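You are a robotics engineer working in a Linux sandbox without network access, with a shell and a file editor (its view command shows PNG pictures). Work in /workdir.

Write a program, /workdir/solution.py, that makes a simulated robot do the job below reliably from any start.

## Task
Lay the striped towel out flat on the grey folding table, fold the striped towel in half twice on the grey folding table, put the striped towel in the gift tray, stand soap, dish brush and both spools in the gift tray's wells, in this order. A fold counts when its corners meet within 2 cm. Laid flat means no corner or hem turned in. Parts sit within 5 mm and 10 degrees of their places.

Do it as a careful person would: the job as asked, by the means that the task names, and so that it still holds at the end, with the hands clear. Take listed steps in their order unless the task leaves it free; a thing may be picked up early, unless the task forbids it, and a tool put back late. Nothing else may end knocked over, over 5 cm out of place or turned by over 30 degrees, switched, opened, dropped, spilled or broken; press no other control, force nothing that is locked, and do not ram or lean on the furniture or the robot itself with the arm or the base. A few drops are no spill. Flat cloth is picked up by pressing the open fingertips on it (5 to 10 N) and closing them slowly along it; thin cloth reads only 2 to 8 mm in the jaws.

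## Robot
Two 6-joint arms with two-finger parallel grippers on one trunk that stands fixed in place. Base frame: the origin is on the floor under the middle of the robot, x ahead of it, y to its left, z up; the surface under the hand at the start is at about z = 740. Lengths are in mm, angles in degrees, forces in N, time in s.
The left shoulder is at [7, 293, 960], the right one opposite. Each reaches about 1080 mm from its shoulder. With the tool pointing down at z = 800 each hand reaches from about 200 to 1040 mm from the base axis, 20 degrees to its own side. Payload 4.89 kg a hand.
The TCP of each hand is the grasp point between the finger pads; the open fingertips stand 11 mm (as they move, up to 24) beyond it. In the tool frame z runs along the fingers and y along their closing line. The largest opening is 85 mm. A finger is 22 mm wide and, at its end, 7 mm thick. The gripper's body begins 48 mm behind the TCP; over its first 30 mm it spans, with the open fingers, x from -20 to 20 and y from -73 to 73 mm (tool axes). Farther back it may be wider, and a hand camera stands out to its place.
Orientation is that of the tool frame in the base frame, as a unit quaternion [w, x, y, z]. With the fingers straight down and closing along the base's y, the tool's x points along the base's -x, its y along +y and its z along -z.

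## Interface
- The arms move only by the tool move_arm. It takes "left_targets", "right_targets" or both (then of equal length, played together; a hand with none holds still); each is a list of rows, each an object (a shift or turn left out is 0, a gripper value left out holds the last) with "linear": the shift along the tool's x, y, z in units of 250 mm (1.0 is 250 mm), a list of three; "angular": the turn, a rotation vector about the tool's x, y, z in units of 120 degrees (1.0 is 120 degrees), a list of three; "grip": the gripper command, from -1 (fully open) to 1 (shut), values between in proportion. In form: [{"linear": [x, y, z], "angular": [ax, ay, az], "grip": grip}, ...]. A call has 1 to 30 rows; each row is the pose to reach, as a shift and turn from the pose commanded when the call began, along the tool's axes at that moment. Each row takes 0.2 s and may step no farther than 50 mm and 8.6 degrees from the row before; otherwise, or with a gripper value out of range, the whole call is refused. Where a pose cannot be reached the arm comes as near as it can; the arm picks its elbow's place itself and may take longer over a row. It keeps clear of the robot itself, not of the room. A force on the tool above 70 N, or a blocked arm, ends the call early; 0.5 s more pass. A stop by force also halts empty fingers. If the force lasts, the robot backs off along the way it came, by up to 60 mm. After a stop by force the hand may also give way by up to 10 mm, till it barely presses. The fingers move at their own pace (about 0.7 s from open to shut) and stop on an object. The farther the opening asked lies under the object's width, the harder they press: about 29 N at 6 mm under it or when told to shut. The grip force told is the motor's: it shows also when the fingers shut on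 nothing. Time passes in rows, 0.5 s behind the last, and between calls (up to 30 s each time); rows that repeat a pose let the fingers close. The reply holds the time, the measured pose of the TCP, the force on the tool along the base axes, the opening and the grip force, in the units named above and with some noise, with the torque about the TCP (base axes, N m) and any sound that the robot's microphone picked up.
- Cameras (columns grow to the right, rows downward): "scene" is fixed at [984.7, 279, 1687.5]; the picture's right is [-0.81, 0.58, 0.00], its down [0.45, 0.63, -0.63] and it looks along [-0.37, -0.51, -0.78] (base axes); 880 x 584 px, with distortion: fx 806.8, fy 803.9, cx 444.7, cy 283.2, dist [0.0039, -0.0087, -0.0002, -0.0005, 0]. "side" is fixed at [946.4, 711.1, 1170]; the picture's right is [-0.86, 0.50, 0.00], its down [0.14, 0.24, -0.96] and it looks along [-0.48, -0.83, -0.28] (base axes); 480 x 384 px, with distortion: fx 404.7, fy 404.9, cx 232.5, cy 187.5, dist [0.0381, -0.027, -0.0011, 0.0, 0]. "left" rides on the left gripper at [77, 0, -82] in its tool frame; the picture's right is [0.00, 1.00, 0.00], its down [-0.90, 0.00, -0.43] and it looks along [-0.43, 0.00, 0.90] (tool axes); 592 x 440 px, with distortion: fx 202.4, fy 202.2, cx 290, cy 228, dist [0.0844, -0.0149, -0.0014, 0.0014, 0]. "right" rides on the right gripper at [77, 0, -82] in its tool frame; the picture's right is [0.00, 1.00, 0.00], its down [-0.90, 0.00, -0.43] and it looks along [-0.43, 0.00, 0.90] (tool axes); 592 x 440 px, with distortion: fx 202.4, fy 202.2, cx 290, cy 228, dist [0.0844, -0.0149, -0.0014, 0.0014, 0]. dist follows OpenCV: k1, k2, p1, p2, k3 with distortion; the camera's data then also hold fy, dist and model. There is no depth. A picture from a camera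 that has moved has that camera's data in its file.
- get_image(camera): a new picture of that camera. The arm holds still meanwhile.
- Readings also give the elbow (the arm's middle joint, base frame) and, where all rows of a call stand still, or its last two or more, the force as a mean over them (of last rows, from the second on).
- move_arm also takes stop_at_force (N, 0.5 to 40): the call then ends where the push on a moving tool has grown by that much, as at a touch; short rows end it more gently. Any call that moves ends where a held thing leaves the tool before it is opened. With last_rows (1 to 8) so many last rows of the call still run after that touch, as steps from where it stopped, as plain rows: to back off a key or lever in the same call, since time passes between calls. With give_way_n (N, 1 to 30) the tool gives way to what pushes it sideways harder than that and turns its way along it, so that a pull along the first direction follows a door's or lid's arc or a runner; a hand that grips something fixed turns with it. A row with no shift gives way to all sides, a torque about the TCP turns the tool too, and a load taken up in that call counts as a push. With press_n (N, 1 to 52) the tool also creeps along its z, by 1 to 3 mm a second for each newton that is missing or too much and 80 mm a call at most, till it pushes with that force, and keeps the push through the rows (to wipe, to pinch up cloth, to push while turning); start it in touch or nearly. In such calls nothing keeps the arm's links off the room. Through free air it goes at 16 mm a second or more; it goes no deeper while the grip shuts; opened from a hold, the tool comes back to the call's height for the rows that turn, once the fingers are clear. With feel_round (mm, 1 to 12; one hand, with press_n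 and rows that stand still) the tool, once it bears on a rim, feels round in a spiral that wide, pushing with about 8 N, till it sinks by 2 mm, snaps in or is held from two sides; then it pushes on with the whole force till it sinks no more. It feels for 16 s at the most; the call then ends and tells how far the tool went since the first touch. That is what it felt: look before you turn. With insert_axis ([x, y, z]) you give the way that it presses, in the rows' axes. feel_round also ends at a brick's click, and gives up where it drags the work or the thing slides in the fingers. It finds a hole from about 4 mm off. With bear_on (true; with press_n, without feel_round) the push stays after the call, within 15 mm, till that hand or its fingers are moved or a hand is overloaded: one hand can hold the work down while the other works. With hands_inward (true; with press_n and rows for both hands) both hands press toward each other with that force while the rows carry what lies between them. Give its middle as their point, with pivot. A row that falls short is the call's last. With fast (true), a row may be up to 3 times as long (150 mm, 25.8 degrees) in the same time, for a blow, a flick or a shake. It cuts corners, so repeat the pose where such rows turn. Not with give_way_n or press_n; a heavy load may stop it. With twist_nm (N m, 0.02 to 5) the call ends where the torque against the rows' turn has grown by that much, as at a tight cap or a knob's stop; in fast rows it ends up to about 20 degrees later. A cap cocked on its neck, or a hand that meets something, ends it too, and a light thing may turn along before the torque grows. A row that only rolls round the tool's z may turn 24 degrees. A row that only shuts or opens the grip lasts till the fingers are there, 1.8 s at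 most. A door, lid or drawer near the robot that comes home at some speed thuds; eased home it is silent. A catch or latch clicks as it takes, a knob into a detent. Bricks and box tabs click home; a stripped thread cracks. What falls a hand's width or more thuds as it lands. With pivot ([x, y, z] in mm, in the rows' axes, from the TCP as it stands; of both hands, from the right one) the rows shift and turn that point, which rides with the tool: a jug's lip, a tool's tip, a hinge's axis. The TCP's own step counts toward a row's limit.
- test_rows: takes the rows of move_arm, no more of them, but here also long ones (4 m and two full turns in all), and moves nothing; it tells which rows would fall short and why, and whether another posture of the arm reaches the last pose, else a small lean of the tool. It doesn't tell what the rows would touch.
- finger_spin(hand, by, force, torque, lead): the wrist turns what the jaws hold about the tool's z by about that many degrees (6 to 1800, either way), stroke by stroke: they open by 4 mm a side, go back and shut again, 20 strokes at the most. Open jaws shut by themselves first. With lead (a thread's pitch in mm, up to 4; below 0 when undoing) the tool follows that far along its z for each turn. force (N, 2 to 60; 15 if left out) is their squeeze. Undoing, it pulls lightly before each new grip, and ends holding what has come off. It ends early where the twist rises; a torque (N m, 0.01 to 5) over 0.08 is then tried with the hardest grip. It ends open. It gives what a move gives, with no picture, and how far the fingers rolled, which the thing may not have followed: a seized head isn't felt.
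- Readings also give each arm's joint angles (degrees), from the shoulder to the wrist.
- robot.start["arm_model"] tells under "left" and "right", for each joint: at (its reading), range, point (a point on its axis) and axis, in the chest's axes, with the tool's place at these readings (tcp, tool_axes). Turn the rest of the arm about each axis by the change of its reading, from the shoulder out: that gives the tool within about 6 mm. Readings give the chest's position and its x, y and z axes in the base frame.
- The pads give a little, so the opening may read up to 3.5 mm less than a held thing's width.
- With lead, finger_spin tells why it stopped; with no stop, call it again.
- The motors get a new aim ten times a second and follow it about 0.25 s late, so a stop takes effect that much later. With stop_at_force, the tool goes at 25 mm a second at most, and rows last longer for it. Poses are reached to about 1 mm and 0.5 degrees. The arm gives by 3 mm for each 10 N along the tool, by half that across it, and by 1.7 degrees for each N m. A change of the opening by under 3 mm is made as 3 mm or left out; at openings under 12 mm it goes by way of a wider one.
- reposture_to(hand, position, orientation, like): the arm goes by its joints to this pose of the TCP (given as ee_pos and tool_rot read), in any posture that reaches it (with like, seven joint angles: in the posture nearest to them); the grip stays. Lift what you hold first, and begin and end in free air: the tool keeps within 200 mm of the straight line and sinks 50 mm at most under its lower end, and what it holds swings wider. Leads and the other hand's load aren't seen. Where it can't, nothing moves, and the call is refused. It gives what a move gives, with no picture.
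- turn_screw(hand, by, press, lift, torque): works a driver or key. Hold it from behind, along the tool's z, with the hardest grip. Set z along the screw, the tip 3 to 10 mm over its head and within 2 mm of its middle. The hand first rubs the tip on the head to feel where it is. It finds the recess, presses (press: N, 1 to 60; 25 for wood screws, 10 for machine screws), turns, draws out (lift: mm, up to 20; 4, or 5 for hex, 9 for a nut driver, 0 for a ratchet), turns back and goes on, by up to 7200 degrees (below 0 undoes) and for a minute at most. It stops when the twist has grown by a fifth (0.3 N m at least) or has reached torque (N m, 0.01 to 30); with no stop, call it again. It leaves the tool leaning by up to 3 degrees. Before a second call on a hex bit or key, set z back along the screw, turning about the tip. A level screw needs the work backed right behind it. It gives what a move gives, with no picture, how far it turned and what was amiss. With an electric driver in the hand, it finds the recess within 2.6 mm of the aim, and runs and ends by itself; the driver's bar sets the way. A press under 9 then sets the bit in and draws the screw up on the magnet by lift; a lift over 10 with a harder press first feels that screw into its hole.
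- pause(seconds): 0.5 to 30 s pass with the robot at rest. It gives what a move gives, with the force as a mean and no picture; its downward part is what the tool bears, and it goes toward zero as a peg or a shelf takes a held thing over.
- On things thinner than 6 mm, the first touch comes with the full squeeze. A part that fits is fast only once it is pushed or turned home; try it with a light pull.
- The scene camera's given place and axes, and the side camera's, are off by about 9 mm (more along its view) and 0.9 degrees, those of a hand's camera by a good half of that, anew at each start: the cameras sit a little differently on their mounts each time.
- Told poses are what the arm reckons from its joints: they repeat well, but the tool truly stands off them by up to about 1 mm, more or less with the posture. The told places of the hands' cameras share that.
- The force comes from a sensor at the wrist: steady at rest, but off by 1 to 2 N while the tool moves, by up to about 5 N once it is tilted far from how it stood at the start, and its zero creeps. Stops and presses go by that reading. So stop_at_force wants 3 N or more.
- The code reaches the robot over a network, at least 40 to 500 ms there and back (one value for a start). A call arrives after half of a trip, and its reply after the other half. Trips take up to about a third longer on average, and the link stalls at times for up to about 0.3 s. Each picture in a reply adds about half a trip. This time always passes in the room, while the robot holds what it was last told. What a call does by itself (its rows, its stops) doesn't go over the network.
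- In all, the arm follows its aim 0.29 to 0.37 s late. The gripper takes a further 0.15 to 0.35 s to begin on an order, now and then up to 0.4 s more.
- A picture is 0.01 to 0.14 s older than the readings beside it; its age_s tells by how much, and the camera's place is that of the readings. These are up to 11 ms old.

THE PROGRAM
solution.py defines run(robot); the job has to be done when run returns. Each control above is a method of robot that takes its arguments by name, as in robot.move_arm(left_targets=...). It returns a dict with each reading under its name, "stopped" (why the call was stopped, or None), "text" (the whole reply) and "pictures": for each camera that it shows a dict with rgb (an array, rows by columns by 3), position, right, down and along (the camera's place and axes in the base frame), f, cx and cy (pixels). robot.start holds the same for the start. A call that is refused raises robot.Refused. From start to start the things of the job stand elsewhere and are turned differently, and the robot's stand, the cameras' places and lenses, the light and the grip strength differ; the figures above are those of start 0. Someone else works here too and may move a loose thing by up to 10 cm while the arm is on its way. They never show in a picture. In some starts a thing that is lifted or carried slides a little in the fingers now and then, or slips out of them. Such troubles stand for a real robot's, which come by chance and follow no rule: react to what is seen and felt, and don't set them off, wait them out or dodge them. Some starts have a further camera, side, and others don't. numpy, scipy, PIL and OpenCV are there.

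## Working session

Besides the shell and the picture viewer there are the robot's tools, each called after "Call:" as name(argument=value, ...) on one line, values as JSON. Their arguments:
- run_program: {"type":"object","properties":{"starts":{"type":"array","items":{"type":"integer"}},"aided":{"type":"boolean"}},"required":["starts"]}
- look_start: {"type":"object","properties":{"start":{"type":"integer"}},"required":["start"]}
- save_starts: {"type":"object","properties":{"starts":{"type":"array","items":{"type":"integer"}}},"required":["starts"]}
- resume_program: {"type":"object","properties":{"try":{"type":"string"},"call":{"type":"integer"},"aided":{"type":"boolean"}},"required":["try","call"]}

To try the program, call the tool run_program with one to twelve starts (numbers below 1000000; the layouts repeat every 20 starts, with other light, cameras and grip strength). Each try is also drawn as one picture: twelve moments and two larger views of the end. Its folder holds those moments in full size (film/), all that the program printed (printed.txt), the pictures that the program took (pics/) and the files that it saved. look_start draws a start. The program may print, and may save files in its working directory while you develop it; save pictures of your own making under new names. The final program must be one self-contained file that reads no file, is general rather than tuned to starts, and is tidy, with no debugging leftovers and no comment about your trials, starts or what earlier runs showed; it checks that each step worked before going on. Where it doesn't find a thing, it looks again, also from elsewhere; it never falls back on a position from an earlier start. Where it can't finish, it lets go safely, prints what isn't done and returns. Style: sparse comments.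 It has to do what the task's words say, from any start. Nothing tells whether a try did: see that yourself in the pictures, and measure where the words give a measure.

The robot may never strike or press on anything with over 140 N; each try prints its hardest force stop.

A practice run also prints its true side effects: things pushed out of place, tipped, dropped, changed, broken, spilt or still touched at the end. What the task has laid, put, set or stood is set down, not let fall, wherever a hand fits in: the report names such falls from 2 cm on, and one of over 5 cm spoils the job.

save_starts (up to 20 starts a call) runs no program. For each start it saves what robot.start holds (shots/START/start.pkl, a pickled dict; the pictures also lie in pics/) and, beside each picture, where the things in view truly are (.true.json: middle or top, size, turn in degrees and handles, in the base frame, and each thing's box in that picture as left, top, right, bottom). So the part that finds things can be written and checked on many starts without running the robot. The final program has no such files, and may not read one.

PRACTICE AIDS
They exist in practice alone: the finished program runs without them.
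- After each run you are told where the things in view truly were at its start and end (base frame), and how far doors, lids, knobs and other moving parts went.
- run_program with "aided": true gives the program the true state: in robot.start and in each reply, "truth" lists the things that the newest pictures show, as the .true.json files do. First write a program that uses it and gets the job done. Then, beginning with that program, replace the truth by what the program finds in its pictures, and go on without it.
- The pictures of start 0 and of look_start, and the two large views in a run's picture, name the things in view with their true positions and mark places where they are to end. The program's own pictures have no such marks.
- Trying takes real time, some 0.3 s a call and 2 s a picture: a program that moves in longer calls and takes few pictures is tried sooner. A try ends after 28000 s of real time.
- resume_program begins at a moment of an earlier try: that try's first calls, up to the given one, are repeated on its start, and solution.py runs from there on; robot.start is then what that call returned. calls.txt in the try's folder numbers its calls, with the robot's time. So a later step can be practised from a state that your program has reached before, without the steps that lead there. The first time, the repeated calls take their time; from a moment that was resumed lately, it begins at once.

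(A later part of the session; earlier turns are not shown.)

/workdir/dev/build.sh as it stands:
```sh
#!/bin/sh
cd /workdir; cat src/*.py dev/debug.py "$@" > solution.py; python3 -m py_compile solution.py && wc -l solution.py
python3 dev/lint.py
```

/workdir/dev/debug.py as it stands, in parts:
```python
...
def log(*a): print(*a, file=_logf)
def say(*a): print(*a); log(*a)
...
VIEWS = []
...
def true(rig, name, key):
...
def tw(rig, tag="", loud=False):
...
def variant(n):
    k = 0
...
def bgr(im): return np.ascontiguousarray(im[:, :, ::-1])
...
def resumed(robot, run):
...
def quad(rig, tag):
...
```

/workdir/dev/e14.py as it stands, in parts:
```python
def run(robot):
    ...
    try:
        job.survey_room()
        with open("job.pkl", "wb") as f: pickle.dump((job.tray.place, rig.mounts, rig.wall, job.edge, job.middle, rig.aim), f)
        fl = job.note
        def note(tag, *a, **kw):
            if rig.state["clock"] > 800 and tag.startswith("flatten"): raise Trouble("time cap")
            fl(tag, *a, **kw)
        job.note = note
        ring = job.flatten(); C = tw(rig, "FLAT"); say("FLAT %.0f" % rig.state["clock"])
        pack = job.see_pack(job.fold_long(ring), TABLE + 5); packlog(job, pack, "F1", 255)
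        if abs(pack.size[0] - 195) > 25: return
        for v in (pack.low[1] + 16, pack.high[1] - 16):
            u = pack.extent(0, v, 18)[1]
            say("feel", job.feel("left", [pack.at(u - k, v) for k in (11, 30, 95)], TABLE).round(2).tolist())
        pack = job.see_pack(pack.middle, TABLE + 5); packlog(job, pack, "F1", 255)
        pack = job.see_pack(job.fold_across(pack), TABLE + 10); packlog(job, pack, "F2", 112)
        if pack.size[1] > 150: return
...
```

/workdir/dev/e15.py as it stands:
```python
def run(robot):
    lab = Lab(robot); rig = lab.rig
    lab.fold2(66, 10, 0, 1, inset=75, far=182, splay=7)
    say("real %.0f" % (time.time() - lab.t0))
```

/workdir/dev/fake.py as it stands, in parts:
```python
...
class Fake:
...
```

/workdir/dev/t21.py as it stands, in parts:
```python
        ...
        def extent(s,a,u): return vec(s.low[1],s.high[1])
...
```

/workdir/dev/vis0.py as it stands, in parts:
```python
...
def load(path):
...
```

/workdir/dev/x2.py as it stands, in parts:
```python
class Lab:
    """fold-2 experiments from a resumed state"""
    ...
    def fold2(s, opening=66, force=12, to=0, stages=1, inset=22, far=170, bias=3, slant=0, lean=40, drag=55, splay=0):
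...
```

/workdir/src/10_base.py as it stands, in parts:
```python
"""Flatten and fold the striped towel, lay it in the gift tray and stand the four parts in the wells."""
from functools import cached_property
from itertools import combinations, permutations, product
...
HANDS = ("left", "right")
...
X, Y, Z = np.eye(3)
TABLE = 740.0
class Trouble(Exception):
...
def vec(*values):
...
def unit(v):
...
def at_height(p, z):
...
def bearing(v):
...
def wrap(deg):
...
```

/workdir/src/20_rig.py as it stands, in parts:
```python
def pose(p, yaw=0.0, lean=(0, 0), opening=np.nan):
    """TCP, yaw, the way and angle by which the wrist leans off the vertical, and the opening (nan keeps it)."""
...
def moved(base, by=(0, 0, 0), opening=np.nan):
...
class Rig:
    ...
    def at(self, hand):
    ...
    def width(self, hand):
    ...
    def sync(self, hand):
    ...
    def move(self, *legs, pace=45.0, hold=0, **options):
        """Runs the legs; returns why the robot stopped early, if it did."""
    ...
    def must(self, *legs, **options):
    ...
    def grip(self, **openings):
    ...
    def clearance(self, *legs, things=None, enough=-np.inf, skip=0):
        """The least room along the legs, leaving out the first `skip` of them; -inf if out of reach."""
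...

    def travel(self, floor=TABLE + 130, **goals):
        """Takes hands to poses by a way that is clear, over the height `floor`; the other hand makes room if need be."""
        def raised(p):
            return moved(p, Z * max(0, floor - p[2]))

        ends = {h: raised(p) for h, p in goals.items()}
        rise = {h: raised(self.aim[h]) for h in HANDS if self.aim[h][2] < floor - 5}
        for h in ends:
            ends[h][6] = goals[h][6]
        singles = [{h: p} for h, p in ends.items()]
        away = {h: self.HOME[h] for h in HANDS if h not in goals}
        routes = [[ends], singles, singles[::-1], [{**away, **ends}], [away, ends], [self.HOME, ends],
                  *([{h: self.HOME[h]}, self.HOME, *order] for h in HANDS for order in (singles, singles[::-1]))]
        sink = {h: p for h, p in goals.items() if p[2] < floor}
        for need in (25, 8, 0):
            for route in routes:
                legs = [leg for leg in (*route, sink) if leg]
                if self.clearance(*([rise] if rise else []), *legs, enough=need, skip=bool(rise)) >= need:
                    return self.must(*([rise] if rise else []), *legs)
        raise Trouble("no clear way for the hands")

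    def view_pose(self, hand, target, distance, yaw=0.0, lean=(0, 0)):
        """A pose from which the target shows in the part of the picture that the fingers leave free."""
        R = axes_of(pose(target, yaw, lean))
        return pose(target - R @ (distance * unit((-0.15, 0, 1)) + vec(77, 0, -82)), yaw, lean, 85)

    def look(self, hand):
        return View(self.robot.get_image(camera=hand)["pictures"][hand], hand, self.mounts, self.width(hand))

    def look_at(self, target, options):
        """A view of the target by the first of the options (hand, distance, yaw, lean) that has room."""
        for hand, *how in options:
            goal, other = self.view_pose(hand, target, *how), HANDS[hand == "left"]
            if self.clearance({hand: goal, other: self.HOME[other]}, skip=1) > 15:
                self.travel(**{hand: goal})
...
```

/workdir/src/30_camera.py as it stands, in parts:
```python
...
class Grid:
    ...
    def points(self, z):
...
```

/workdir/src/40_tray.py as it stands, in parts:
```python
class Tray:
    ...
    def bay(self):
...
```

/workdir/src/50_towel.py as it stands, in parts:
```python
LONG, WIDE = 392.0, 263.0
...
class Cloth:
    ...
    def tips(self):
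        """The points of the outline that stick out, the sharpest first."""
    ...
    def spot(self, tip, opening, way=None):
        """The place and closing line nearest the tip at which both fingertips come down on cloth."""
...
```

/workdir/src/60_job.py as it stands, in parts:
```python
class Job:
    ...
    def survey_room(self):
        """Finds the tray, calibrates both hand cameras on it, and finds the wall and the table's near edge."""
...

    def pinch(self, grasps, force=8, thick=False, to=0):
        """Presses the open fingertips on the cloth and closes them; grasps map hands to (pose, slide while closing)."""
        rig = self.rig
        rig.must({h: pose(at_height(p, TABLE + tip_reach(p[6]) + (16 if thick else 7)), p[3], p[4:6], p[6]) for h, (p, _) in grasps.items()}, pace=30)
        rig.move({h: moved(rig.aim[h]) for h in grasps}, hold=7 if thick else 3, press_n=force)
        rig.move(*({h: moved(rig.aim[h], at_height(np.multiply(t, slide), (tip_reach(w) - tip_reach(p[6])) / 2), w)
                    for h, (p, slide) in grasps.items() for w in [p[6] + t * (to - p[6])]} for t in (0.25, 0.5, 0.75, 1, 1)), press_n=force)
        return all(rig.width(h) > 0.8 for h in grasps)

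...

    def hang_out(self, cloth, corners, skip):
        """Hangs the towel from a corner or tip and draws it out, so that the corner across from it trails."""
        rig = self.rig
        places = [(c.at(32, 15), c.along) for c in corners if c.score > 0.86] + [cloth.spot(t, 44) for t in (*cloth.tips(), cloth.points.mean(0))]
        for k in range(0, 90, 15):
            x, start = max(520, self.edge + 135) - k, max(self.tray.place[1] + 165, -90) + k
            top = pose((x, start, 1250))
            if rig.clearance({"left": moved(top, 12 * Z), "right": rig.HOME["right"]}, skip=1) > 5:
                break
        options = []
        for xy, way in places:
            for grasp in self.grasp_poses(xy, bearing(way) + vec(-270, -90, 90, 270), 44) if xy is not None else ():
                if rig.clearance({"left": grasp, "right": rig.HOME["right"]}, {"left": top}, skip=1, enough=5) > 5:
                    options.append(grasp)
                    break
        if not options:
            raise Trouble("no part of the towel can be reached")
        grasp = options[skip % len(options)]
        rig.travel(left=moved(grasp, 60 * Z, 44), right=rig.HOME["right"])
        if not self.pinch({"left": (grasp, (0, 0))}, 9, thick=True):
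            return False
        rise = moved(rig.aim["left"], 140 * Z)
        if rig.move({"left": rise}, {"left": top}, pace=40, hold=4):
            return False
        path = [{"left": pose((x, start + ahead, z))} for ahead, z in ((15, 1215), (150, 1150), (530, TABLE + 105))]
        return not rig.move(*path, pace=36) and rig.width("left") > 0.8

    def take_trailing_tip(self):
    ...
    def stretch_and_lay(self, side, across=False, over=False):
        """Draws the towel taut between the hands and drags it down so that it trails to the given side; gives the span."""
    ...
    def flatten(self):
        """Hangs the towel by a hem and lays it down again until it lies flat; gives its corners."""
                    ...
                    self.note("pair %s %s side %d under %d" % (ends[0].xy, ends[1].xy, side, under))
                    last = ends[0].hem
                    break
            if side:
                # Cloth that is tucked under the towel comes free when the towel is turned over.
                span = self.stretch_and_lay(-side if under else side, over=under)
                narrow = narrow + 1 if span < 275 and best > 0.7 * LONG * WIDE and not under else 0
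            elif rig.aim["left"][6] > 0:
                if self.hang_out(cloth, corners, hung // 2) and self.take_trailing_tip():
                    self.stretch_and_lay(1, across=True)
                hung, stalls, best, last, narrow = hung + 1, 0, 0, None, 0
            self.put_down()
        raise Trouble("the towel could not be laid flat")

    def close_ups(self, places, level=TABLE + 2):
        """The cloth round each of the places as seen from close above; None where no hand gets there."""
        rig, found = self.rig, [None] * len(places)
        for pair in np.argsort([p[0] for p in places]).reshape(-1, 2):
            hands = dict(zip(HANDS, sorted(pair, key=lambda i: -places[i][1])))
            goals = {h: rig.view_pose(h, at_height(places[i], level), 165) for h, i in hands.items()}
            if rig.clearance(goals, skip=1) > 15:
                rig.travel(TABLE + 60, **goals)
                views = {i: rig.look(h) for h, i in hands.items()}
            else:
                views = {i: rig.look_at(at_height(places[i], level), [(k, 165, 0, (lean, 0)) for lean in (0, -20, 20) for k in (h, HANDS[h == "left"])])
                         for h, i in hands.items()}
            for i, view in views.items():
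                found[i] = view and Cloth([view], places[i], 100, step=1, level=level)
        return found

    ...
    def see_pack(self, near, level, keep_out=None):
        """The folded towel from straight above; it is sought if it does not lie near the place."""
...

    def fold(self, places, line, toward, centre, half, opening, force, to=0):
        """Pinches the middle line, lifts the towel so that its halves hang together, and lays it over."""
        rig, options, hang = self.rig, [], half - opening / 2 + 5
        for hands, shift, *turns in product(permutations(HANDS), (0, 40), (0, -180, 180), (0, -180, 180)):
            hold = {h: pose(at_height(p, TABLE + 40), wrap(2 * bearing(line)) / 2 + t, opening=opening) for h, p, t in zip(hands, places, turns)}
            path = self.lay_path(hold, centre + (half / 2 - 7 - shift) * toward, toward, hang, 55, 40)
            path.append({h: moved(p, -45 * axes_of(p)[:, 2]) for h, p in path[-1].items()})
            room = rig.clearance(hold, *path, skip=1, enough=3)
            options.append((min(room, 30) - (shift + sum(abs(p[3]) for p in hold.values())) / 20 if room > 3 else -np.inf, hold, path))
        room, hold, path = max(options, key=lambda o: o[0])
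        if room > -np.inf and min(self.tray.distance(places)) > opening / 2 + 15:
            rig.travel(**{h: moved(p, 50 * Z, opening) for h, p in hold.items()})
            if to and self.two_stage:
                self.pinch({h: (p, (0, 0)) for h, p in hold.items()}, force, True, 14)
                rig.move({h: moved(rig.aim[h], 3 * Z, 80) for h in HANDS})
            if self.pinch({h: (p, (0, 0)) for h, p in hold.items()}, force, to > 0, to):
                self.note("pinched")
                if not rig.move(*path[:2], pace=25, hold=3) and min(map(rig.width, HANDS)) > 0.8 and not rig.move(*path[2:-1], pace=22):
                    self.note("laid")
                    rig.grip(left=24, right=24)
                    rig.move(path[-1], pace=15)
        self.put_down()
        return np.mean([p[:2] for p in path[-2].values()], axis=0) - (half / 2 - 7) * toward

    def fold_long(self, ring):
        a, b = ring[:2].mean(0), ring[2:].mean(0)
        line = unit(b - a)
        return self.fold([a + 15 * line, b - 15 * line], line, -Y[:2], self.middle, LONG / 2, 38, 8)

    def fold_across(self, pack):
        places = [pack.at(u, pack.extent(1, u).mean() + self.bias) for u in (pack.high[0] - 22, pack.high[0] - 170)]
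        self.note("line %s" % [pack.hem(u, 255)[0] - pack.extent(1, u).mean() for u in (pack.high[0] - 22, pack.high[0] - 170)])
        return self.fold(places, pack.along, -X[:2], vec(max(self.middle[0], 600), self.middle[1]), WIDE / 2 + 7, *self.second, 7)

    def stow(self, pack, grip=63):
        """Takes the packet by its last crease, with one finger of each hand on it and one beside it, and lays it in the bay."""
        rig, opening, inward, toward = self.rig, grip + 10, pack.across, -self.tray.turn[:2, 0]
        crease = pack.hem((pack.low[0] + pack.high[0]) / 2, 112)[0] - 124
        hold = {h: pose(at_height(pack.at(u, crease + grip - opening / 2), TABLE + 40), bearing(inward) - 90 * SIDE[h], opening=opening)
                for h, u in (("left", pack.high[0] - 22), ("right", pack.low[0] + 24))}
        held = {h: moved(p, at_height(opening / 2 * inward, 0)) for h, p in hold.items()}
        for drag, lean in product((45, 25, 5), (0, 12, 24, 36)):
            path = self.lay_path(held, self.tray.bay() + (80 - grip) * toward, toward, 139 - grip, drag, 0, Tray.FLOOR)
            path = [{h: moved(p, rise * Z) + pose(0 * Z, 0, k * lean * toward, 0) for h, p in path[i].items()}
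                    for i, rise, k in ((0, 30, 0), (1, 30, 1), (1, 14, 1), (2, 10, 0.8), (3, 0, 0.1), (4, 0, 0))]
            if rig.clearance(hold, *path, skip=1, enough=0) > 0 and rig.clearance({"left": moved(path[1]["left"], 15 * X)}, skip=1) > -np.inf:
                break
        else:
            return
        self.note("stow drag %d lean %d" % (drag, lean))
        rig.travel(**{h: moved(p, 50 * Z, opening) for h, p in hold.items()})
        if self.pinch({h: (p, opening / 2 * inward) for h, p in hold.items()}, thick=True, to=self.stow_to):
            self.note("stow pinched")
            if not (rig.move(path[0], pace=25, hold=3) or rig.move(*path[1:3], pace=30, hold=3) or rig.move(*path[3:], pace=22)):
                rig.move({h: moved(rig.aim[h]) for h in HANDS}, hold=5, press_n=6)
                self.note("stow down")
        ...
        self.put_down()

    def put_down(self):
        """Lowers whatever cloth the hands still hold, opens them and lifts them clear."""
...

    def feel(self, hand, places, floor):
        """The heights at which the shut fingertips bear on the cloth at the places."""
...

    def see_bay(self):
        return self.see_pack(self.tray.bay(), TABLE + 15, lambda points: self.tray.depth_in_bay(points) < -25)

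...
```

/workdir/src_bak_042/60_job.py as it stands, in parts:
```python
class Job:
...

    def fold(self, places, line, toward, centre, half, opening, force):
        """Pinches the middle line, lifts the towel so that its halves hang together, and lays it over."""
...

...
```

Call:
resume_program(try="044_start51", call=98, aided=true)

```text
start 51: the program crashed; ended at 193 s after 3 calls; force stops 0; side effects: none; picture: runs/048_start51/film.png
truly, at the start (base frame, mm): striped towel middle [518.0, 6.0, 762.0], its own corners [[488.0, 132.0, 741.0], [568.0, 45.0, 741.0], [446.0, -28.0, 750.0], [547.0, 80.0, 774.0]], 25% lying open; grey folding table top [688.0, 103.0, 740.0], turned -90.0 degrees; gift tray top [508.0, -262.0, 745.0], turned -90.0 degrees; round soap middle [736.0, -474.0, 757.0], turned -164.0 degrees; dish brush middle [517.0, -532.0, 771.0], turned -169.0 degrees; yarn spool middle [383.0, -456.0, 765.0], turned 178.0 degrees; yarn spool middle [502.0, -453.0, 765.0], turned -135.0 degrees; gift tray middle [542.0, -262.0, 752.0], turned -90.0 degrees
truly, at the end (base frame, mm): striped towel middle [560.0, 136.0, 743.0], its own corners [[426.0, 232.0, 748.0], [431.0, 232.0, 743.0], [697.0, 228.0, 741.0], [692.0, 229.0, 749.0]], 52% lying open; grey folding table top [688.0, 103.0, 740.0], turned -90.0 degrees; gift tray top [508.0, -262.0, 745.0], turned -90.0 degrees; round soap middle [736.0, -474.0, 757.0], turned -164.0 degrees; dish brush middle [517.0, -532.0, 771.0], turned -169.0 degrees; yarn spool middle [383.0, -456.0, 765.0], turned 178.0 degrees; yarn spool middle [502.0, -453.0, 765.0], turned -135.0 degrees; folded baby jumper middle [524.0, 655.0, 802.0], turned -90.0 degrees;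 folded baby jumper middle [524.0, 651.0, 777.0], turned -89.0 degrees; folded baby jumper middle [528.0, 655.0, 752.0], turned -91.0 degrees; gift tray middle [542.0, -262.0, 752.0], turned -90.0 degrees
Traceback (most recent call last):
  File "solution.py", line 1524, in run
    lab.fold2(66, 10, 0, 1, inset=75, far=182, splay=7)
    ~~~~~~~~~^^^^^^^^^^^^^^^^^^^^^^^^^^^^^^^^^^^^^^^^^^
  File "solution.py", line 1504, in fold2
    rig.travel(**{h: moved(p, 50 * Z, opening) for h, p in hold.items()})
    ~~~~~~~~~~^^^^^^^^^^^^^^^^^^^^^^^^^^^^^^^^^^^^^^^^^^^^^^^^^^^^^^^^^^^
  File "solution.py", line 256, in travel
    raise Trouble("no clear way for the hands")
<run_path>.Trouble: no clear way for the hands
```

```bash
cd /workdir; cat dev/t21.py; cat dev/fake.py | head -50; grep room runs/048_start51/log.txt
```

```text
exec(open('/workdir/dev/lib.py').read())
exec(open('/workdir/dev/fake.py').read())
seen=set()
for n in range(20):
    c=thing(n,'gift tray','centre')[0]; T=thing(n,'grey folding table','top')[0]
    key=tuple(c[:2].round(-1))
    if key in seen: continue
    seen.add(key)
    r=Fake(n); job=Job(r); rig=job.rig; rig.wall=T[1]-695; job.edge=T[0]-350; rig.back=job.edge+690
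    job.tray=Tray(c[0],c[1],0); job.middle=vec(np.clip(560, job.edge + 200, job.edge + 330), c[1] + 126 + LONG / 2 + 65)
    job.two_stage=True; job.second=(82,10); job.bias=3; job.stow_to=7
    job.note=lambda tag,*a,**k: print('   ',tag,end='') if 'stow drag' in tag or tag=='laid' else None
    class P(Pack):
        def __init__(s,m,size): s.along,s.across=vec(0,1),vec(1,0); s.low=m[::-1]-size/2; s.high=m[::-1]+size/2
        def hem(s,u,r): return s.high[1],1
        def extent(s,a,u): return vec(s.low[1],s.high[1])
    t=time.time(); print(n,c[:2],end=' ')
    ring=job.middle+vec(WIDE,LONG)/2*np.array([(1,-1),(1,1),(-1,1),(-1,-1)])
    m=job.fold_long(ring); print(m-job.middle,end=' ')
    m=job.fold_across(P(m,vec(195,265))); print(m,end=' ')
    job.stow(P(m,vec(196,120))); job.feel("left",[m,m+(170,100)],740); job.feel("right",[job.tray.bay()+(60,80)],745); print(' %.1fs'%(time.time()-t))
# kinematic stand-in for dry runs
class Fake:
    class Refused(Exception): pass
    def __init__(s, n):
        s.start = pickle.load(open(f'/workdir/shots/{n}/start.pkl', 'rb')); s.s = dict(s.start); s.arms = {h: Arm(s.start, h) for h in HANDS}
    def move_arm(s, **kw):
        st = dict(s.s); st['stopped'] = None
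        for h in HANDS:
            rows = kw.get(h + '_targets')
            if not rows: continue
            assert len(rows) <= 30
            p0 = np.array(st[h + '_ee_pos']); R0 = Rotation.from_quat(np.roll(st[h + '_tool_rot'], -1)).as_matrix()
            q = np.array(st[h + '_joint angles'])[Arm.JOINTS]; lp, lR = p0, R0
            for r in rows:
                p = p0 + R0 @ np.array(r['linear']) * 250; R = R0 @ Rotation.from_rotvec(np.radians(r['angular']) * 120).as_matrix()
                assert length(p - lp) <= 50 and np.degrees(Rotation.from_matrix(lR.T @ R).magnitude()) <= 8.6, (p - lp, np.degrees(Rotation.from_matrix(lR.T @ R).magnitude()))
                lp, lR = p, R
                lean = -unit(R[:2, 2]) * np.degrees(np.arccos(np.clip(-R[2, 2], -1, 1)))
                yaw = bearing((turn((lean[1], -lean[0], 0), length(lean)) @ R)[:, 1]) - 90
                q2 = s.arms[h].solve(pose(p, yaw, lean), q)
                if q2 is None: print('fake: unreachable', h, p, yaw, lean)
                else: q = q2
            st[h + '_ee_pos'] = p; st[h + '_tool_rot'] = np.roll(Rotation.from_matrix(R).as_quat(), 1); st[h + '_joint angles'] = np.insert(q, 2, 0)
            st[h + '_gripper_width'] = max((1 - rows[-1]['grip']) * 42.5, 2.5)
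        st['clock'] = st['clock'] + 0.2 * len(rows or kw['left_targets']) + 0.7
        s.s = st
        return st
    def get_image(s, camera): return s.start
room -15.441311836175274 {'left': array([564.5, 157. , 780. , -90. ,   0. ,   7. ,  66. ]), 'right': array([563.5,  50. , 780. ,  90. ,   0. ,  -7. ,  66. ])}
```

```bash
cd /workdir; cat > /tmp/t.py <<'E'
exec(open('/workdir/dev/lib.py').read())
exec(open('/workdir/dev/fake.py').read())
r=Fake(11); job=Job(r); rig=job.rig; rig.wall=-590; rig.back=1030
for gap_ in (148,125,107):
  for splay in (0,7,14,20):
    out=[]
    for yl,yr in ((-90,90),(90,90),(-90,-90),(90,-90)):
        H={'left':pose((564,50+gap_,780),yl,(0,splay),66),'right':pose((564,50,780),yr,(0,-splay),66)}
        out.append(round(rig.clearance(H,skip=1)) if rig.clearance(H,skip=1)>-1e9 else None)
    print(gap_,splay,out)
E
python3 /tmp/t.py
```

```text
148 0 [4, -31, -31, -49]
148 7 [21, -8, -8, -43]
148 14 [38, 16, 16, -18]
148 20 [54, 37, 37, 5]
125 0 [-19, -52, -52, -47]
125 7 [-2, -31, -31, -50]
125 14 [15, -6, -6, -41]
125 20 [31, 15, 15, -18]
107 0 [-37, -48, -48, -53]
107 7 [-20, -48, -48, -52]
107 14 [-3, -24, -24, -49]
107 20 [13, -2, -2, -36]
```

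```bash
cd /workdir; sed -i 's/splay=7/splay=19/' dev/e15.py; sh dev/build.sh dev/x2.py dev/e15.py >/dev/null
```

```text
(no output)
```

Call:
resume_program(try="044_start51", call=98, aided=true)

```text
start 51: the program ran to its end; ended at 225 s after 13 calls; force stops 0; side effects: none; picture: runs/049_start51/film.png
truly, at the start (base frame, mm): striped towel middle [518.0, 6.0, 762.0], its own corners [[488.0, 132.0, 741.0], [568.0, 45.0, 741.0], [446.0, -28.0, 750.0], [547.0, 80.0, 774.0]], 25% lying open; grey folding table top [688.0, 103.0, 740.0], turned -90.0 degrees; gift tray top [508.0, -262.0, 745.0], turned -90.0 degrees; round soap middle [736.0, -474.0, 757.0], turned -164.0 degrees; dish brush middle [517.0, -532.0, 771.0], turned -169.0 degrees; yarn spool middle [383.0, -456.0, 765.0], turned 178.0 degrees; yarn spool middle [502.0, -453.0, 765.0], turned -135.0 degrees; gift tray middle [542.0, -262.0, 752.0], turned -90.0 degrees
truly, at the end (base frame, mm): striped towel middle [601.0, 142.0, 748.0], its own corners [[632.0, 250.0, 741.0], [663.0, 171.0, 743.0], [709.0, 186.0, 748.0], [635.0, 254.0, 742.0]], 30% lying open; grey folding table top [688.0, 103.0, 740.0], turned -90.0 degrees; gift tray top [508.0, -262.0, 745.0], turned -90.0 degrees; round soap middle [736.0, -474.0, 757.0], turned -164.0 degrees; dish brush middle [517.0, -532.0, 771.0], turned -169.0 degrees; yarn spool middle [383.0, -456.0, 765.0], turned 178.0 degrees; yarn spool middle [502.0, -453.0, 765.0], turned -135.0 degrees; gift tray middle [542.0, -262.0, 752.0], turned -90.0 degrees
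pinched   [[27,-7,0],[27,-6,0],[-32,-5,0],[-35,-5,1]]  top 35 w 8.4 8.1
hanging   [[-10,18,26],[-33,-27,0],[-5,-19,0],[47,28,41]] xy 97 3d 105 top 170 w 7.8 3.7
laid      [[-28,35,0],[4,-44,2],[50,-29,7],[-24,38,1]] xy 101 3d 101 top 41 w 2.5 3.7
F2        [[-28,35,0],[3,-44,2],[49,-29,7],[-25,39,1]] xy 100 3d 101 top 33 w 50.5 50.5
real 100
```

```bash
cd /workdir; cat >> dev/x2.py <<'E'
def dart(job, ring, opening, inset=12, force=8):
    rig = job.rig
    a, b = sorted(ring, key=lambda p: p[1])[:2]; d = unit(b - a); inward = unit(ring.mean(0) - (a + b) / 2)
    p = pose(at_height((a + b) / 2 + inset * inward, TABLE + 40), wrap(2 * (bearing(d) - 90 - 90)) / 2 + 90, opening=opening)
    C = tw(rig); rig.travel(right=moved(p, 40 * Z, opening))
    job.pinch({"right": (p, (0, 0))}, force); D = tw(rig); w = rig.width("right")
    rig.move({"right": moved(rig.aim["right"], 3 * Z)}); rig.grip(right=24); rig.move({"right": moved(rig.aim["right"], 70 * Z)}); E = tw(rig)
    i = np.argsort(C[:, 1])[:2]; i = i[np.argsort(C[i, 0])]
    say("dart w%.1f" % w, (D - C)[i].round().tolist(), "after", (E - C)[i].round().tolist(), "top", true(rig, "striped towel", "top_z")[0] - 740)
def f1show(rig, flat):
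    C = tw(rig, "F1"); top = (0, 3) if flat[0, 1] > flat[1, 1] else (1, 2); low = (1, 2) if top == (0, 3) else (0, 3)
    t, l = (sorted(p, key=lambda i: flat[i, 0]) for p in (top, low))
    say("F1 du", (C[t, 1] - C[l, 1]).round(), "top longer", ((C[t, 0] - C[l, 0]) * (-1, 1)).round(), "z", (C[t, 2] - 741).round(), (C[l, 2] - 741).round(), "top", true(rig, "striped towel", "top_z")[0] - 740)
    return [t[0], l[0], l[1], t[1]]
E
cat > dev/e16.py <<'E'
def run(robot):
    job, rig = resumed(robot, "044"); t0 = time.time()
    rig.move({"left": moved(rig.aim["left"])})
    flat = tw(rig, "FLAT"); ring = flat[:, :2]
    dart(job, ring, 34)
    m = job.fold_long(ring); order = f1show(rig, flat)
    lab = Lab.__new__(Lab); lab.job, lab.rig, lab.order, lab.last = job, rig, order, tw(rig)[order]
    lab.pack = job.see_pack(m, TABLE + 5); lab.pics = False
    lab.fold2(66, 10, 0, 1)
    c = lab.last[:, :2].mean(0)
    v = rig.look_at(vec(c[0] - 85, c[1], 745), [("left", d, -90, (0, k)) for d in (125, 140) for k in (35, 25, 10)])
    if v: cv2.imwrite("x_side.png", bgr(v.rgb))
    say("real %.0f" % (time.time() - t0))
E
sh dev/build.sh dev/x2.py dev/e16.py
```

```text
1548 solution.py
ATTR? self two_stage 1131
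ATTR? self second 1151
ATTR? self stow_to 1170
```

Call:
resume_program(try="044_start51", call=86, aided=true)

```text
start 51: the program ran to its end; ended at 242 s after 32 calls; force stops 0; side effects: none; picture: runs/050_start51/film.png
truly, at the start (base frame, mm): striped towel middle [518.0, 6.0, 762.0], its own corners [[488.0, 132.0, 741.0], [568.0, 45.0, 741.0], [446.0, -28.0, 750.0], [547.0, 80.0, 774.0]], 25% lying open; grey folding table top [688.0, 103.0, 740.0], turned -90.0 degrees; gift tray top [508.0, -262.0, 745.0], turned -90.0 degrees; round soap middle [736.0, -474.0, 757.0], turned -164.0 degrees; dish brush middle [517.0, -532.0, 771.0], turned -169.0 degrees; yarn spool middle [383.0, -456.0, 765.0], turned 178.0 degrees; yarn spool middle [502.0, -453.0, 765.0], turned -135.0 degrees; gift tray middle [542.0, -262.0, 752.0], turned -90.0 degrees
truly, at the end (base frame, mm): striped towel middle [591.0, 125.0, 745.0], its own corners [[649.0, 222.0, 741.0], [658.0, 218.0, 741.0], [663.0, 216.0, 742.0], [647.0, 216.0, 753.0]], 25% lying open; grey folding table top [688.0, 103.0, 740.0], turned -90.0 degrees; gift tray top [508.0, -262.0, 745.0], turned -90.0 degrees; round soap middle [736.0, -474.0, 757.0], turned -164.0 degrees; dish brush middle [517.0, -532.0, 771.0], turned -169.0 degrees; yarn spool middle [383.0, -456.0, 765.0], turned 178.0 degrees; yarn spool middle [502.0, -453.0, 765.0], turned -135.0 degrees; gift tray middle [542.0, -262.0, 752.0], turned -90.0 degrees; yellow baby jumper middle [878.0, 479.0, 765.0], its own corners (two of the hem, then the upper outer ends) [[837.0, 550.0, 742.0], [944.0, 368.0, 745.0], [929.0, 508.0, 744.0], [921.0, 507.0, 741.0]], the middle of its top edge [915.0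, 535.0, 755.0], 21% lying open
truly, parts that move: right window handle turns from 0 (shut) to 90 (open) degrees: 0 at the start, 0 to 0 on the way, 0 at the end
dart w2.5 [[19.0, -6.0, 0.0], [-14.0, -7.0, 0.0]] after [[7.0, -1.0, 0.0], [-5.0, -2.0, 1.0]] top 12.0
F1 du [-1.  0.] top longer [ 7. -8.] z [6. 8.] [2. 0.] top 11.0
pinched   [[30,1,0],[31,1,0],[-28,-1,0],[-30,0,-1]]  top 29 w 6.5 4.7
hanging   [[-16,3,4],[-12,-1,3],[12,-1,0],[15,-1,16]] xy 31 3d 33 top 165 w 5.9 4.3
laid      [[-5,4,0],[4,0,0],[9,-2,1],[-7,-2,12]] xy 16 3d 19 top 40 w 5.6 3.7
F2        [[-5,4,0],[4,0,0],[9,-2,1],[-7,-2,12]] xy 16 3d 19 top 23 w 49.6 49.6
real 184
```

```bash
cd /workdir; cat > /tmp/t.py <<'E'
import re,glob,numpy as np
for d in sorted(glob.glob('/workdir/runs/0[34]*')):
    T=open(d+'/log.txt').read() if glob.glob(d+'/log.txt') else ''
    ev=[(m.group(1),np.array(eval(m.group(2)),float)) for m in re.finditer(r'TOWEL (FLAT|F1)\S* (\[\[.*?\]\])',T)]
    for (a,flat),(b,C) in zip(ev,ev[1:]):
        if a=='FLAT' and b=='F1':
            top=(0,3) if flat[0,1]>flat[1,1] else (1,2); low=(1,2) if top==(0,3) else (0,3)
            t=sorted(top,key=lambda i:flat[i,0]); l=sorted(low,key=lambda i:flat[i,0])
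            print(d.split('/')[-1].ljust(12),'low z',flat[l,2]-741,'top z',flat[t,2]-741,'du',C[t,1]-C[l,1],'dv',C[t,0]-C[l,0],'z after',C[t,2]-741,C[l,2]-741)
E
python3 /tmp/t.py; grep -h "^F1\|FLAT" runs/043*/printed.txt | cut -c1-150 | head -30
```

```text
031_start0   low z [0. 3.] top z [2. 0.] du [0. 3.] dv [-4. -6.] z after [3. 2.] [0. 0.]
031_start1   low z [0. 4.] top z [1. 0.] du [2. 5.] dv [-3. -2.] z after [7. 3.] [5. 0.]
031_start11  low z [0. 0.] top z [12.  0.] du [-4.  3.] dv [ 2. -1.] z after [13.  2.] [0. 0.]
031_start12  low z [0. 1.] top z [0. 3.] du [3. 4.] dv [-1. -2.] z after [1. 5.] [0. 0.]
031_start3   low z [0. 2.] top z [1. 2.] du [ 4. -2.] dv [ 9. 10.] z after [1. 4.] [2. 0.]
031_start6   low z [0. 0.] top z [2. 0.] du [1. 1.] dv [ 1. -2.] z after [4. 3.] [0. 0.]
031_start8   low z [4. 1.] top z [0. 9.] du [0. 4.] dv [-1. -7.] z after [ 1. 12.] [0. 0.]
044_start40  low z [0. 0.] top z [0. 0.] du [11.  0.] dv [11.  8.] z after [3. 0.] [2. 0.]
044_start46  low z [1. 0.] top z [0. 6.] du [-1.  3.] dv [-3. -2.] z after [1. 8.] [0. 0.]
044_start48  low z [4. 5.] top z [0. 2.] du [3. 1.] dv [2. 1.] z after [1. 4.] [0. 0.]
044_start51  low z [0. 5.] top z [6. 3.] du [0. 1.] dv [-5. -5.] z after [7. 8.] [2. 0.]
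044_start55  low z [ 0. 10.] top z [9. 0.] du [ 8. 34.] dv [ 8. 14.] z after [10.  0.] [5. 0.]
044_start57  low z [1. 0.] top z [4. 6.] du [ 0. -1.] dv [-1. -5.] z after [7. 8.] [0. 0.]
044_start59  low z [0. 2.] top z [0. 0.] du [ 4. -3.] dv [4. 2.] z after [0. 1.] [0. 0.]
044_start63  low z [1. 1.] top z [0. 8.] du [ 1. -4.] dv [8. 1.] z after [ 2. 15.] [2. 0.]
044_start72  low z [0. 3.] top z [3. 2.] du [0. 1.] dv [-5. -4.] z after [1. 5.] [0. 3.]
044_start73  low z [0. 1.] top z [0. 6.] du [3. 5.] dv [-3. -2.] z after [2. 7.] [0. 0.]
FLAT 278
FLAT 520
FLAT 311
FLAT 540
FLAT 418
FLAT 176
FLAT 763
FLAT 182
FLAT 665
FLAT 282
```

```bash
cd /workdir; grep -H "^20 3\|^20 7\|^26 \|^32 \|^38 " runs/0[23]*/printed.txt | cut -c6-150; cat src/70_wells.py | sed -n 1,200p | grep -n "def \|job\." | head -50
```

```text
030_start9/printed.txt:20 3 0 left w 1.6 0.0 z [3. 1. 5. 8.]
030_start9/printed.txt:20 3 0 right w 0.0 0.0 z [3. 1. 4. 9.]
030_start9/printed.txt:20 7 0 left w 0.0 0.0 z [3. 1. 5. 7.]
030_start9/printed.txt:20 7 0 right w 7.6 1.6 z [27.  1.  4.  9.]
030_start9/printed.txt:26 3 0 left w 2.3 2.3 z [ 1.  1.  5. 33.]
030_start9/printed.txt:26 3 0 right w 0.0 0.0 z [1. 1. 4. 4.]
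030_start9/printed.txt:26 7 1 left w 2.1 2.1 z [ 1.  1.  6. 36.]
030_start9/printed.txt:26 7 1 right w 5.3 3.2 z [61. 36.  4.  6.]
030_start9/printed.txt:32 3 0 left w 2.3 2.3 z [ 1.  1.  4. 34.]
030_start9/printed.txt:32 3 0 right w 6.4 6.4 z [20. 43.  3.  5.]
030_start9/printed.txt:32 7 1 left w 2.1 2.1 z [ 1.  1.  7. 35.]
030_start9/printed.txt:32 7 1 right w 5.5 5.5 z [61. 30.  6.  5.]
030_start9/printed.txt:20 3 1 left w 2.1 2.1 z [ 2.  1.  8. 33.]
030_start9/printed.txt:20 3 1 right w 0.0 0.0 z [1. 3. 6. 2.]
030_start9/printed.txt:38 3 0 left w 2.3 2.3 z [ 1.  1.  5. 32.]
030_start9/printed.txt:38 3 0 right w 0.0 0.0 z [1. 1. 3. 5.]
1:def grip_pose(kind, foot, yaw, lean, opening=np.nan):
10:    def __init__(self, job):
11:        self.job, self.rig = job, job.rig
14:    def survey(self, count):
18:        for xy in sorted(places, reverse=bool(rig.at("right")[0] > job.tray.place[0] + 50)):
20:            views.append(rig.look_at(job.tray.world(at_height(xy, TABLE)), options))
22:        job.find_tray(views)
30:            loose += find_parts(kind, missing, views, job.tray, [p for p in self.seated if p] + loose)
33:    def in_well(self, index):
34:        return Part(KINDS[index], at_height(self.job.tray.well(index), Tray.FLOOR + KINDS[index].height / 2))
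36:    def obstacles(self, others):
40:        return np.vstack([p.spheres() for p in others] or [np.zeros((1, 4))]), np.c_[self.job.tray.world(np.c_[xy, top - 13]), np.full(len(xy), 13)]
42:    def grasps(self, part):
56:    def route(self, part, well, yaw, lean, before, parts, tray):
58:        rig, kind, frame = self.rig, part.kind, self.job.tray
71:    def plan(self, part, well, others):
74:        things = np.vstack([parts, tray]) if self.job.tray.distance(part.middle) else parts
84:    def holds(self, kind):
87:    def carry(self, part, index, others, unseen=False):
91:            plan = self.plan(part, job.tray.well(index), others)
97:            job.note("close %s %.2f y%d l%d" % (seen.middle - part.middle, seen.score, grasp[3], lean), part=seen)
109:        job.note("gripped %.1f" % rig.width("right"), part=part)
114:    def deliver(self, kind, index, route, lean):
118:        tray, fit = job.tray.refine([rig.look("right")], reaches=(6, 4, 2.5, 2))
119:        job.note("hover %s %.2f" % (tray.place - job.tray.place, fit), kind=kind, foot=rig.at("right") - grip_pose(kind, 0 * Z, route[-1][3], lean)[:3])
120:        if fit > 0.35 and length(tray.place - job.tray.place) < 8:
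121:            job.tray = tray
122:        seat = grip_pose(kind, at_height(job.tray.well(index), Tray.FLOOR), route[-1][3], lean)
126:        job.note("down %s" % (rig.at("right") - seat[:3]))
129:            job.note("felt %s %s" % (rig.at("right") - seat[:3], rig.state["text"].split("chest axes")[1][60:400]))
135:    def release(self, kind):
143:    def fill(self):
147:            self.job.note("survey %s %s" % ([bool(p) for p in self.seated], [(p.kind.name, p.middle.round().tolist(), round(float(p.score), 2)) for p in loose]))
```

```bash
cd /workdir; for s in 57 59 72 70; do echo "== $s"; tail -7 runs/044_start$s/log.txt | cut -c1-230; done; python3 -c "
import pickle
for s in (57,70): print(pickle.load(open(f'/workdir/runs/044_start{s}/job.pkl','rb'))[2:5])"
```

```text
== 57
  [315.3|6.5s] {'hold': 8, 'press_n': 10} None l p[445.5 202.4 766.5] y0 l[-0. -0.] f[-0.1  0.4  3.4] w0.0
  [316.3|3.2s] {} None l p[445.4 201.4 800.4] y0 l[0. 0.] f[0.4 0.6 0.7] w0.0
  [317.8|1.4s] {} None l p[445.9 137.8 779. ] y0 l[0. 0.] f[-0.1  0.1  1.1] w0.0
  [320.4|6.9s] {'hold': 8, 'press_n': 10} None l p[446.1 136.7 766.3] y0 l[-0. -0.] f[-0.7  0.6  6.5] w0.0
  [321.4|2.7s] {} None l p[446.4 138.  799.5] y0 l[0. 0.] f[0.7 0.7 0.9] w0.0
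feel [1.92, 2.02, 1.82]
no clear way for the hands
== 59
  [219.2|7.1s] {'hold': 8, 'press_n': 10} None l p[444.7 151.6 767. ] y0 l[0. 0.] f[0.8 0.  5.1] w0.0
  [220.4|3.6s] {} None l p[444.2 151.6 797.4] y0 l[0. 0.] f[ 0.1 -0.1  0.1] w0.0
  [221.9|1.7s] {} None l p[445.5  86.3 779. ] y0 l[0. 0.] f[0.5 0.  0.1] w0.0
  [224.7|7.0s] {'hold': 8, 'press_n': 10} None l p[445.7  86.9 766.8] y-0 l[0. 0.] f[-1.6  1.8 10.4] w0.0
  [225.9|2.8s] {} None l p[443.9  86.7 798.1] y0 l[0. 0.] f[0.3 0.  0.1] w0.0
feel [2.12, 2.52, 2.32]
no clear way for the hands
== 72
  [249.0|6.2s] {'hold': 8, 'press_n': 10} None l p[471.1 149.8 765.6] y-0 l[ 0. -0.] f[-1.3  1.8  6.9] w0.0
  [249.9|2.2s] {} None l p[469.3 150.8 797.8] y0 l[0. 0.] f[-0.2  0.2 -1.1] w0.0
  [251.3|1.1s] {} None l p[471.   85.  779.7] y0 l[0. 0.] f[ 0.2  0.5 -0.7] w0.0
  [253.8|5.8s] {'hold': 8, 'press_n': 10} None l p[471.7  85.4 765.8] y-0 l[ 0. -0.] f[-3.8  2.4 15. ] w0.0
  [254.8|2.8s] {} None l p[470.5  86.3 797.1] y0 l[0. 0.] f[-0.3  0.4 -1. ] w0.0
feel [1.52, 1.12, 1.32]
no clear way for the hands
== 70
  look right 21 w85
  [139.6|2.3s] {} None l p[817.3 320.8 824.4] y0 l[0. 0.] f[-0.2 -0.9 -0.3] w85.1 r p[896.8 -63.4 822.5] y0 l[0. 0.] f[0.  0.4 0. ] w85.1
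  look left 22 w85
  look right 23 w85
TOWEL 140s smooth [13. -0. -3. -3. 18. 13.] whole [1, 3] [[529, 274, 758], [591, -108, 741], [744, -59, 742], [778, 303, 746]] open 0.89 top 762.0 sides [387. 161. 364. 251.] diag [397. 452.]
TOWEL 140s flap 0 [-58.6   6.6] [[529, 274, 758], [591, -108, 741], [744, -59, 742], [778, 303, 746]] open 0.89 top 762.0 sides [387. 161. 364. 251.] diag [397. 452.]
no clear way for the hands
(np.float64(-585.5873588412273), np.float64(341.1685432129402), array([560.        , 125.41264116]))
(np.float64(-588.0627015924015), np.float64(434.6244485677872), array([634.62444857, 124.93729841]))
```

```bash
cd /workdir; python3 - <<'E'
s=open('src/20_rig.py').read()
a=s.index("    def travel(self"); b=s.index("    def view_pose")
s=s[:a]+'''    def travel(self, floor=TABLE + 130, **goals):
        """Takes hands to poses by a way that is clear, over the height `floor`; the other hand makes room if need be."""
        def raised(p, back=0):
            return moved(p, vec(-back, 0, max(0, floor - p[2])))

        ends = {h: np.r_[raised(p)[:6], p[6]] for h, p in goals.items()}
        low = [h for h in HANDS if self.aim[h][2] < floor - 5]
        rises = [{h: raised(self.aim[h], back) for h in low} for back in (0, 50)]
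        rises.append({**self.HOME, **rises[0]})
        singles = [{h: p} for h, p in ends.items()]
        away = {h: self.HOME[h] for h in HANDS if h not in goals}
        routes = [[ends], singles, singles[::-1], [{**away, **ends}], [away, ends], [self.HOME, ends],
                  *([{h: self.HOME[h]}, self.HOME, *order] for h in HANDS for order in (singles, singles[::-1]))]
        sink = {h: p for h, p in goals.items() if p[2] < floor}
        for rise, need, route in product(rises, (25, 8, 0), routes):
            legs = [leg for leg in (rise, *route, sink) if leg]
            if self.clearance(*legs, enough=need, skip=bool(rise)) >= need:
                return self.must(*legs)
        raise Trouble("no clear way for the hands")

    def retreat(self):
        """Lifts both hands and takes them home, by the joints if no straight way is clear."""
        try:
            self.travel(**self.HOME)
        except Trouble:
            for h in sorted(HANDS, key=lambda h: -self.at(h)[2]):
                self.move({h: moved(self.aim[h], Z * max(0, TABLE + 160 - self.aim[h][2]))})
                with suppress(self.robot.Refused):
                    self.state = self.robot.reposture_to(hand=h, position=self.HOME[h][:3].tolist(), orientation=[0.0, 0.0, 1.0, 0.0],
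                                                         like=list(self.robot.start[h + "_joint angles"]))
                    self.aim[h][3], self.sunk[h] = 0, 0.0
                    self.sync(h)

'''+s[b:]
open('src/20_rig.py','w').write(s)
s=open('src/10_base.py').read()
s=s.replace("from functools import","from contextlib import suppress\nfrom functools import")
open('src/10_base.py','w').write(s)

s=open('src/60_job.py').read()
s=s.replace('''    def hang_out(self, cloth, corners, skip):
        """Hangs the towel from a corner or tip and draws it out, so that the corner across from it trails."""
        rig = self.rig
        places = [(c.at(32, 15), c.along) for c in corners if c.score > 0.86] + [cloth.spot(t, 44) for t in (*cloth.tips(), cloth.points.mean(0))]
''','''    def hang_out(self, places, skip=0, opening=44, force=9):
        """Hangs the towel from one of the places (point, closing line) and draws it out, so that its farthest corner trails."""
        rig = self.rig
''')
s=s.replace("vec(-270, -90, 90, 270), 44) if xy","vec(-270, -90, 90, 270), opening) if xy")
s=s.replace('''moved(grasp, 60 * Z, 44), right=rig.HOME["right"])
        if not self.pinch({"left": (grasp, (0, 0))}, 9, thick=True):''','''moved(grasp, 60 * Z, opening), right=rig.HOME["right"])
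        if not self.pinch({"left": (grasp, (0, 0))}, force, thick=True):''')
s=s.replace('''        if rig.move({"left": rise}, {"left": top}, pace=40, hold=4):
            return False''','''        if rig.move({"left": rise}, {"left": top}, pace=40, hold=4) or rig.width("left") < 0.8:
            return False''')
s=s.replace('''                if self.hang_out(cloth, corners, hung // 2) and self.take_trailing_tip():''','''                places = [(c.at(32, 15), c.along) for c in corners if c.score > 0.86]
                places += [cloth.spot(tip, 44) for tip in (*cloth.tips(), cloth.points.mean(0))]
                if self.hang_out(places, hung // 2) and self.take_trailing_tip():''')
s=s.replace('''    def close_ups(self''','''    def unfold(self, pack):
        """Opens a folded towel: a small, light pinch at its open corner takes the top layer alone."""
        for force in (3, 5, 8):
            hung = self.hang_out([(pack.at(*pack.high - (36, 28)), pack.along)], 0, 30, force)
            self.note("unfold %d w%.1f" % (force, self.rig.width("left")))
            if hung and self.take_trailing_tip():
                self.stretch_and_lay(1, across=True)
            self.put_down()
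            if hung:
                return

    def close_ups(self''')
s=s.replace('''            if to and self.two_stage:
                self.pinch({h: (p, (0, 0)) for h, p in hold.items()}, force, True, 14)
                rig.move({h: moved(rig.aim[h], 3 * Z, 80) for h in HANDS})
            if self.pinch({h: (p, (0, 0)) for h, p in hold.items()}, force, to > 0, to):''','''            if self.pinch({h: (p, (0, 0)) for h, p in hold.items()}, force, opening > 50):''')
s=s.replace("half, opening, force, to=0):","half, opening, force):")
s=s.replace("def pinch(self, grasps, force=8, thick=False, to=0):","def pinch(self, grasps, force=8, thick=False):")
s=s.replace("for w in [p[6] + t * (to - p[6])]}","for w in [(1 - t) * p[6]]}")
s=s.replace(", thick=True, to=self.stow_to):",", thick=True):")
s=s.replace('''        a, b = ring[:2].mean(0), ring[2:].mean(0)
''','''        a, b = ring[:2].mean(0) + (0, self.shift), ring[2:].mean(0) + (0, self.shift)
''')
a=s.index("    def fold_across"); b=s.index("    def stow")
s=s[:a]+'''    def fold_across(self, pack):
        places = [pack.at(u, pack.extent(1, u).mean() + bias) for u, bias in zip(pack.high[0] - vec(22, 170), self.bias)]
        return self.fold(places, pack.along, -X[:2], vec(max(self.middle[0], 600), self.middle[1]), WIDE / 2 + 7, *self.second)

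'''+s[b:]
s=s.replace("self.tray.bay() + (80 - grip) * toward","self.tray.bay() + (74 - grip) * toward")
a=s.index("    def feel("); b=s.index("    def see_bay")
s=s[:a]+s[b:]
open('src/60_job.py','w').write(s)
E
grep -n "feel" src/*.py | head; cat > dev/e17.py <<'E'
def run(robot):
    job = Job(robot); rig = job.rig
    k = variant(12)
    job.survey_room()
    with open("job.pkl", "wb") as f: pickle.dump((job.tray.place, rig.mounts, rig.wall, job.edge, job.middle, rig.aim), f)
    fl = job.note
    def note(tag, *a, **kw):
        if rig.state["clock"] > 900 and tag.startswith("flatten"): raise StopIteration
        fl(tag, *a, **kw)
    job.note = note
    for cycle in range(3):
        j = k + cycle
        job.shift = (4, 2.5)[j % 2]; job.bias = [(3.5, 3.5), (4.5, 1.5), (4.5, 1.5)][j % 3]; job.second = [(66, 10), (78, 10)][(j // 2) % 2]
        try:
            ring = job.flatten(); flat = tw(rig, "FLAT"); say("FLAT %.0f" % rig.state["clock"], job.shift, job.bias, job.second)
            pack = job.see_pack(job.fold_long(ring), TABLE + 5); log("PARAM", job.shift, *job.bias, *job.second); f1show(rig, flat)
            if abs(pack.size[0] - 195) < 25:
                log("F1VIEWS", len(VIEWS) - 1); job.close_ups([pack.at(pack.high[0], v) for v in (pack.low[1], pack.high[1])], TABLE + 4)
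                pack = job.see_pack(job.fold_across(pack), TABLE + 10); log("F2VIEWS", len(VIEWS) - 1); quad(rig, "F2")
                job.close_ups([pack.at(u, pack.high[1]) for u in (pack.low[0], pack.high[0])], TABLE + 7)
                corner = at_height(pack.at(*pack.high), TABLE + 5)
                rig.look_at(corner, [("left", d, -90, (0, a)) for d in (125, 145) for a in (30, 15)])
                rig.look_at(corner, [(h, d, y, (a, 0)) for d in (125, 145) for a in (35, 20) for h, y in (("left", 0), ("left", -90))])
            if rig.state["clock"] > 620: break
            job.unfold(pack)
        except Trouble as e:
            say(e); job.put_down(); rig.retreat()
        except StopIteration: return say("time cap")
E
rm -f dev/var/*; sh dev/build.sh dev/x2.py dev/e17.py; sed -i 's/job.two_stage=True; job.second=(82,10); job.bias=3; job.stow_to=7/job.second=(66,10); job.bias=(3,3); job.shift=4/; s/job.feel("left".*745); //' dev/t21.py; cat dev/lib.py | head -8; python3 dev/t21.py
```

```text
src/70_wells.py:128:            rig.move({"right": moved(rig.aim["right"])}, hold=2, press_n=8, feel_round=5, insert_axis=(-rig.axes("right")[2]).tolist())
1572 solution.py
import json, glob, sys, time, os, pickle
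for _f in sorted(glob.glob('/workdir/src/*.py')): exec(compile(open(_f).read(), _f, 'exec'))
np.set_printoptions(suppress=True, precision=1, linewidth=200)
sys.path.insert(0, '/workdir/dev')
from mont import mont
def loadpic(path):
    c = json.load(open(path[:-4] + ".json"))
    c["rgb"] = cv2.imread(path)[:, :, ::-1].copy()
0 [ 542. -312.]     laid[0. 0.]     laid[600.  75.]     stow drag 45 lean 0 2.0s
1 [ 592. -262.]     laid[0. 0.]     laid[600. 125.]     stow drag 45 lean 0 2.0s
3 [ 642. -262.]     laid[0. 0.]     laid[638. 125.]     stow drag 45 lean 12 2.1s
4 [ 542. -262.]     laid[0. 0.]     laid[600. 125.]     stow drag 45 lean 0 2.1s
7 [ 492. -312.]     laid[0. 0.]     laid[600.  75.]     stow drag 45 lean 0 2.0s
12 [ 592. -312.]     laid[0. 0.]     laid[600.  75.]     stow drag 45 lean 12 2.1s
13 [ 592. -362.]     laidfake: unreachable left [704.5 -54.9 839.7] 0.0 [ -0. -40.]
fake: unreachable left [704.5 -54.9 870. ] 0.0 [ -0. -40.]
[ 0. 40.]     laid[600.  25.]     stow drag 45 lean 36 2.2s
14 [ 492. -262.]     laid[0. 0.]     laid[600. 125.]     stow drag 45 lean 0 2.1s
16 [ 442. -262.]     laid[0. 0.]     laid[600. 125.]     stow drag 45 lean 0 2.1s
```

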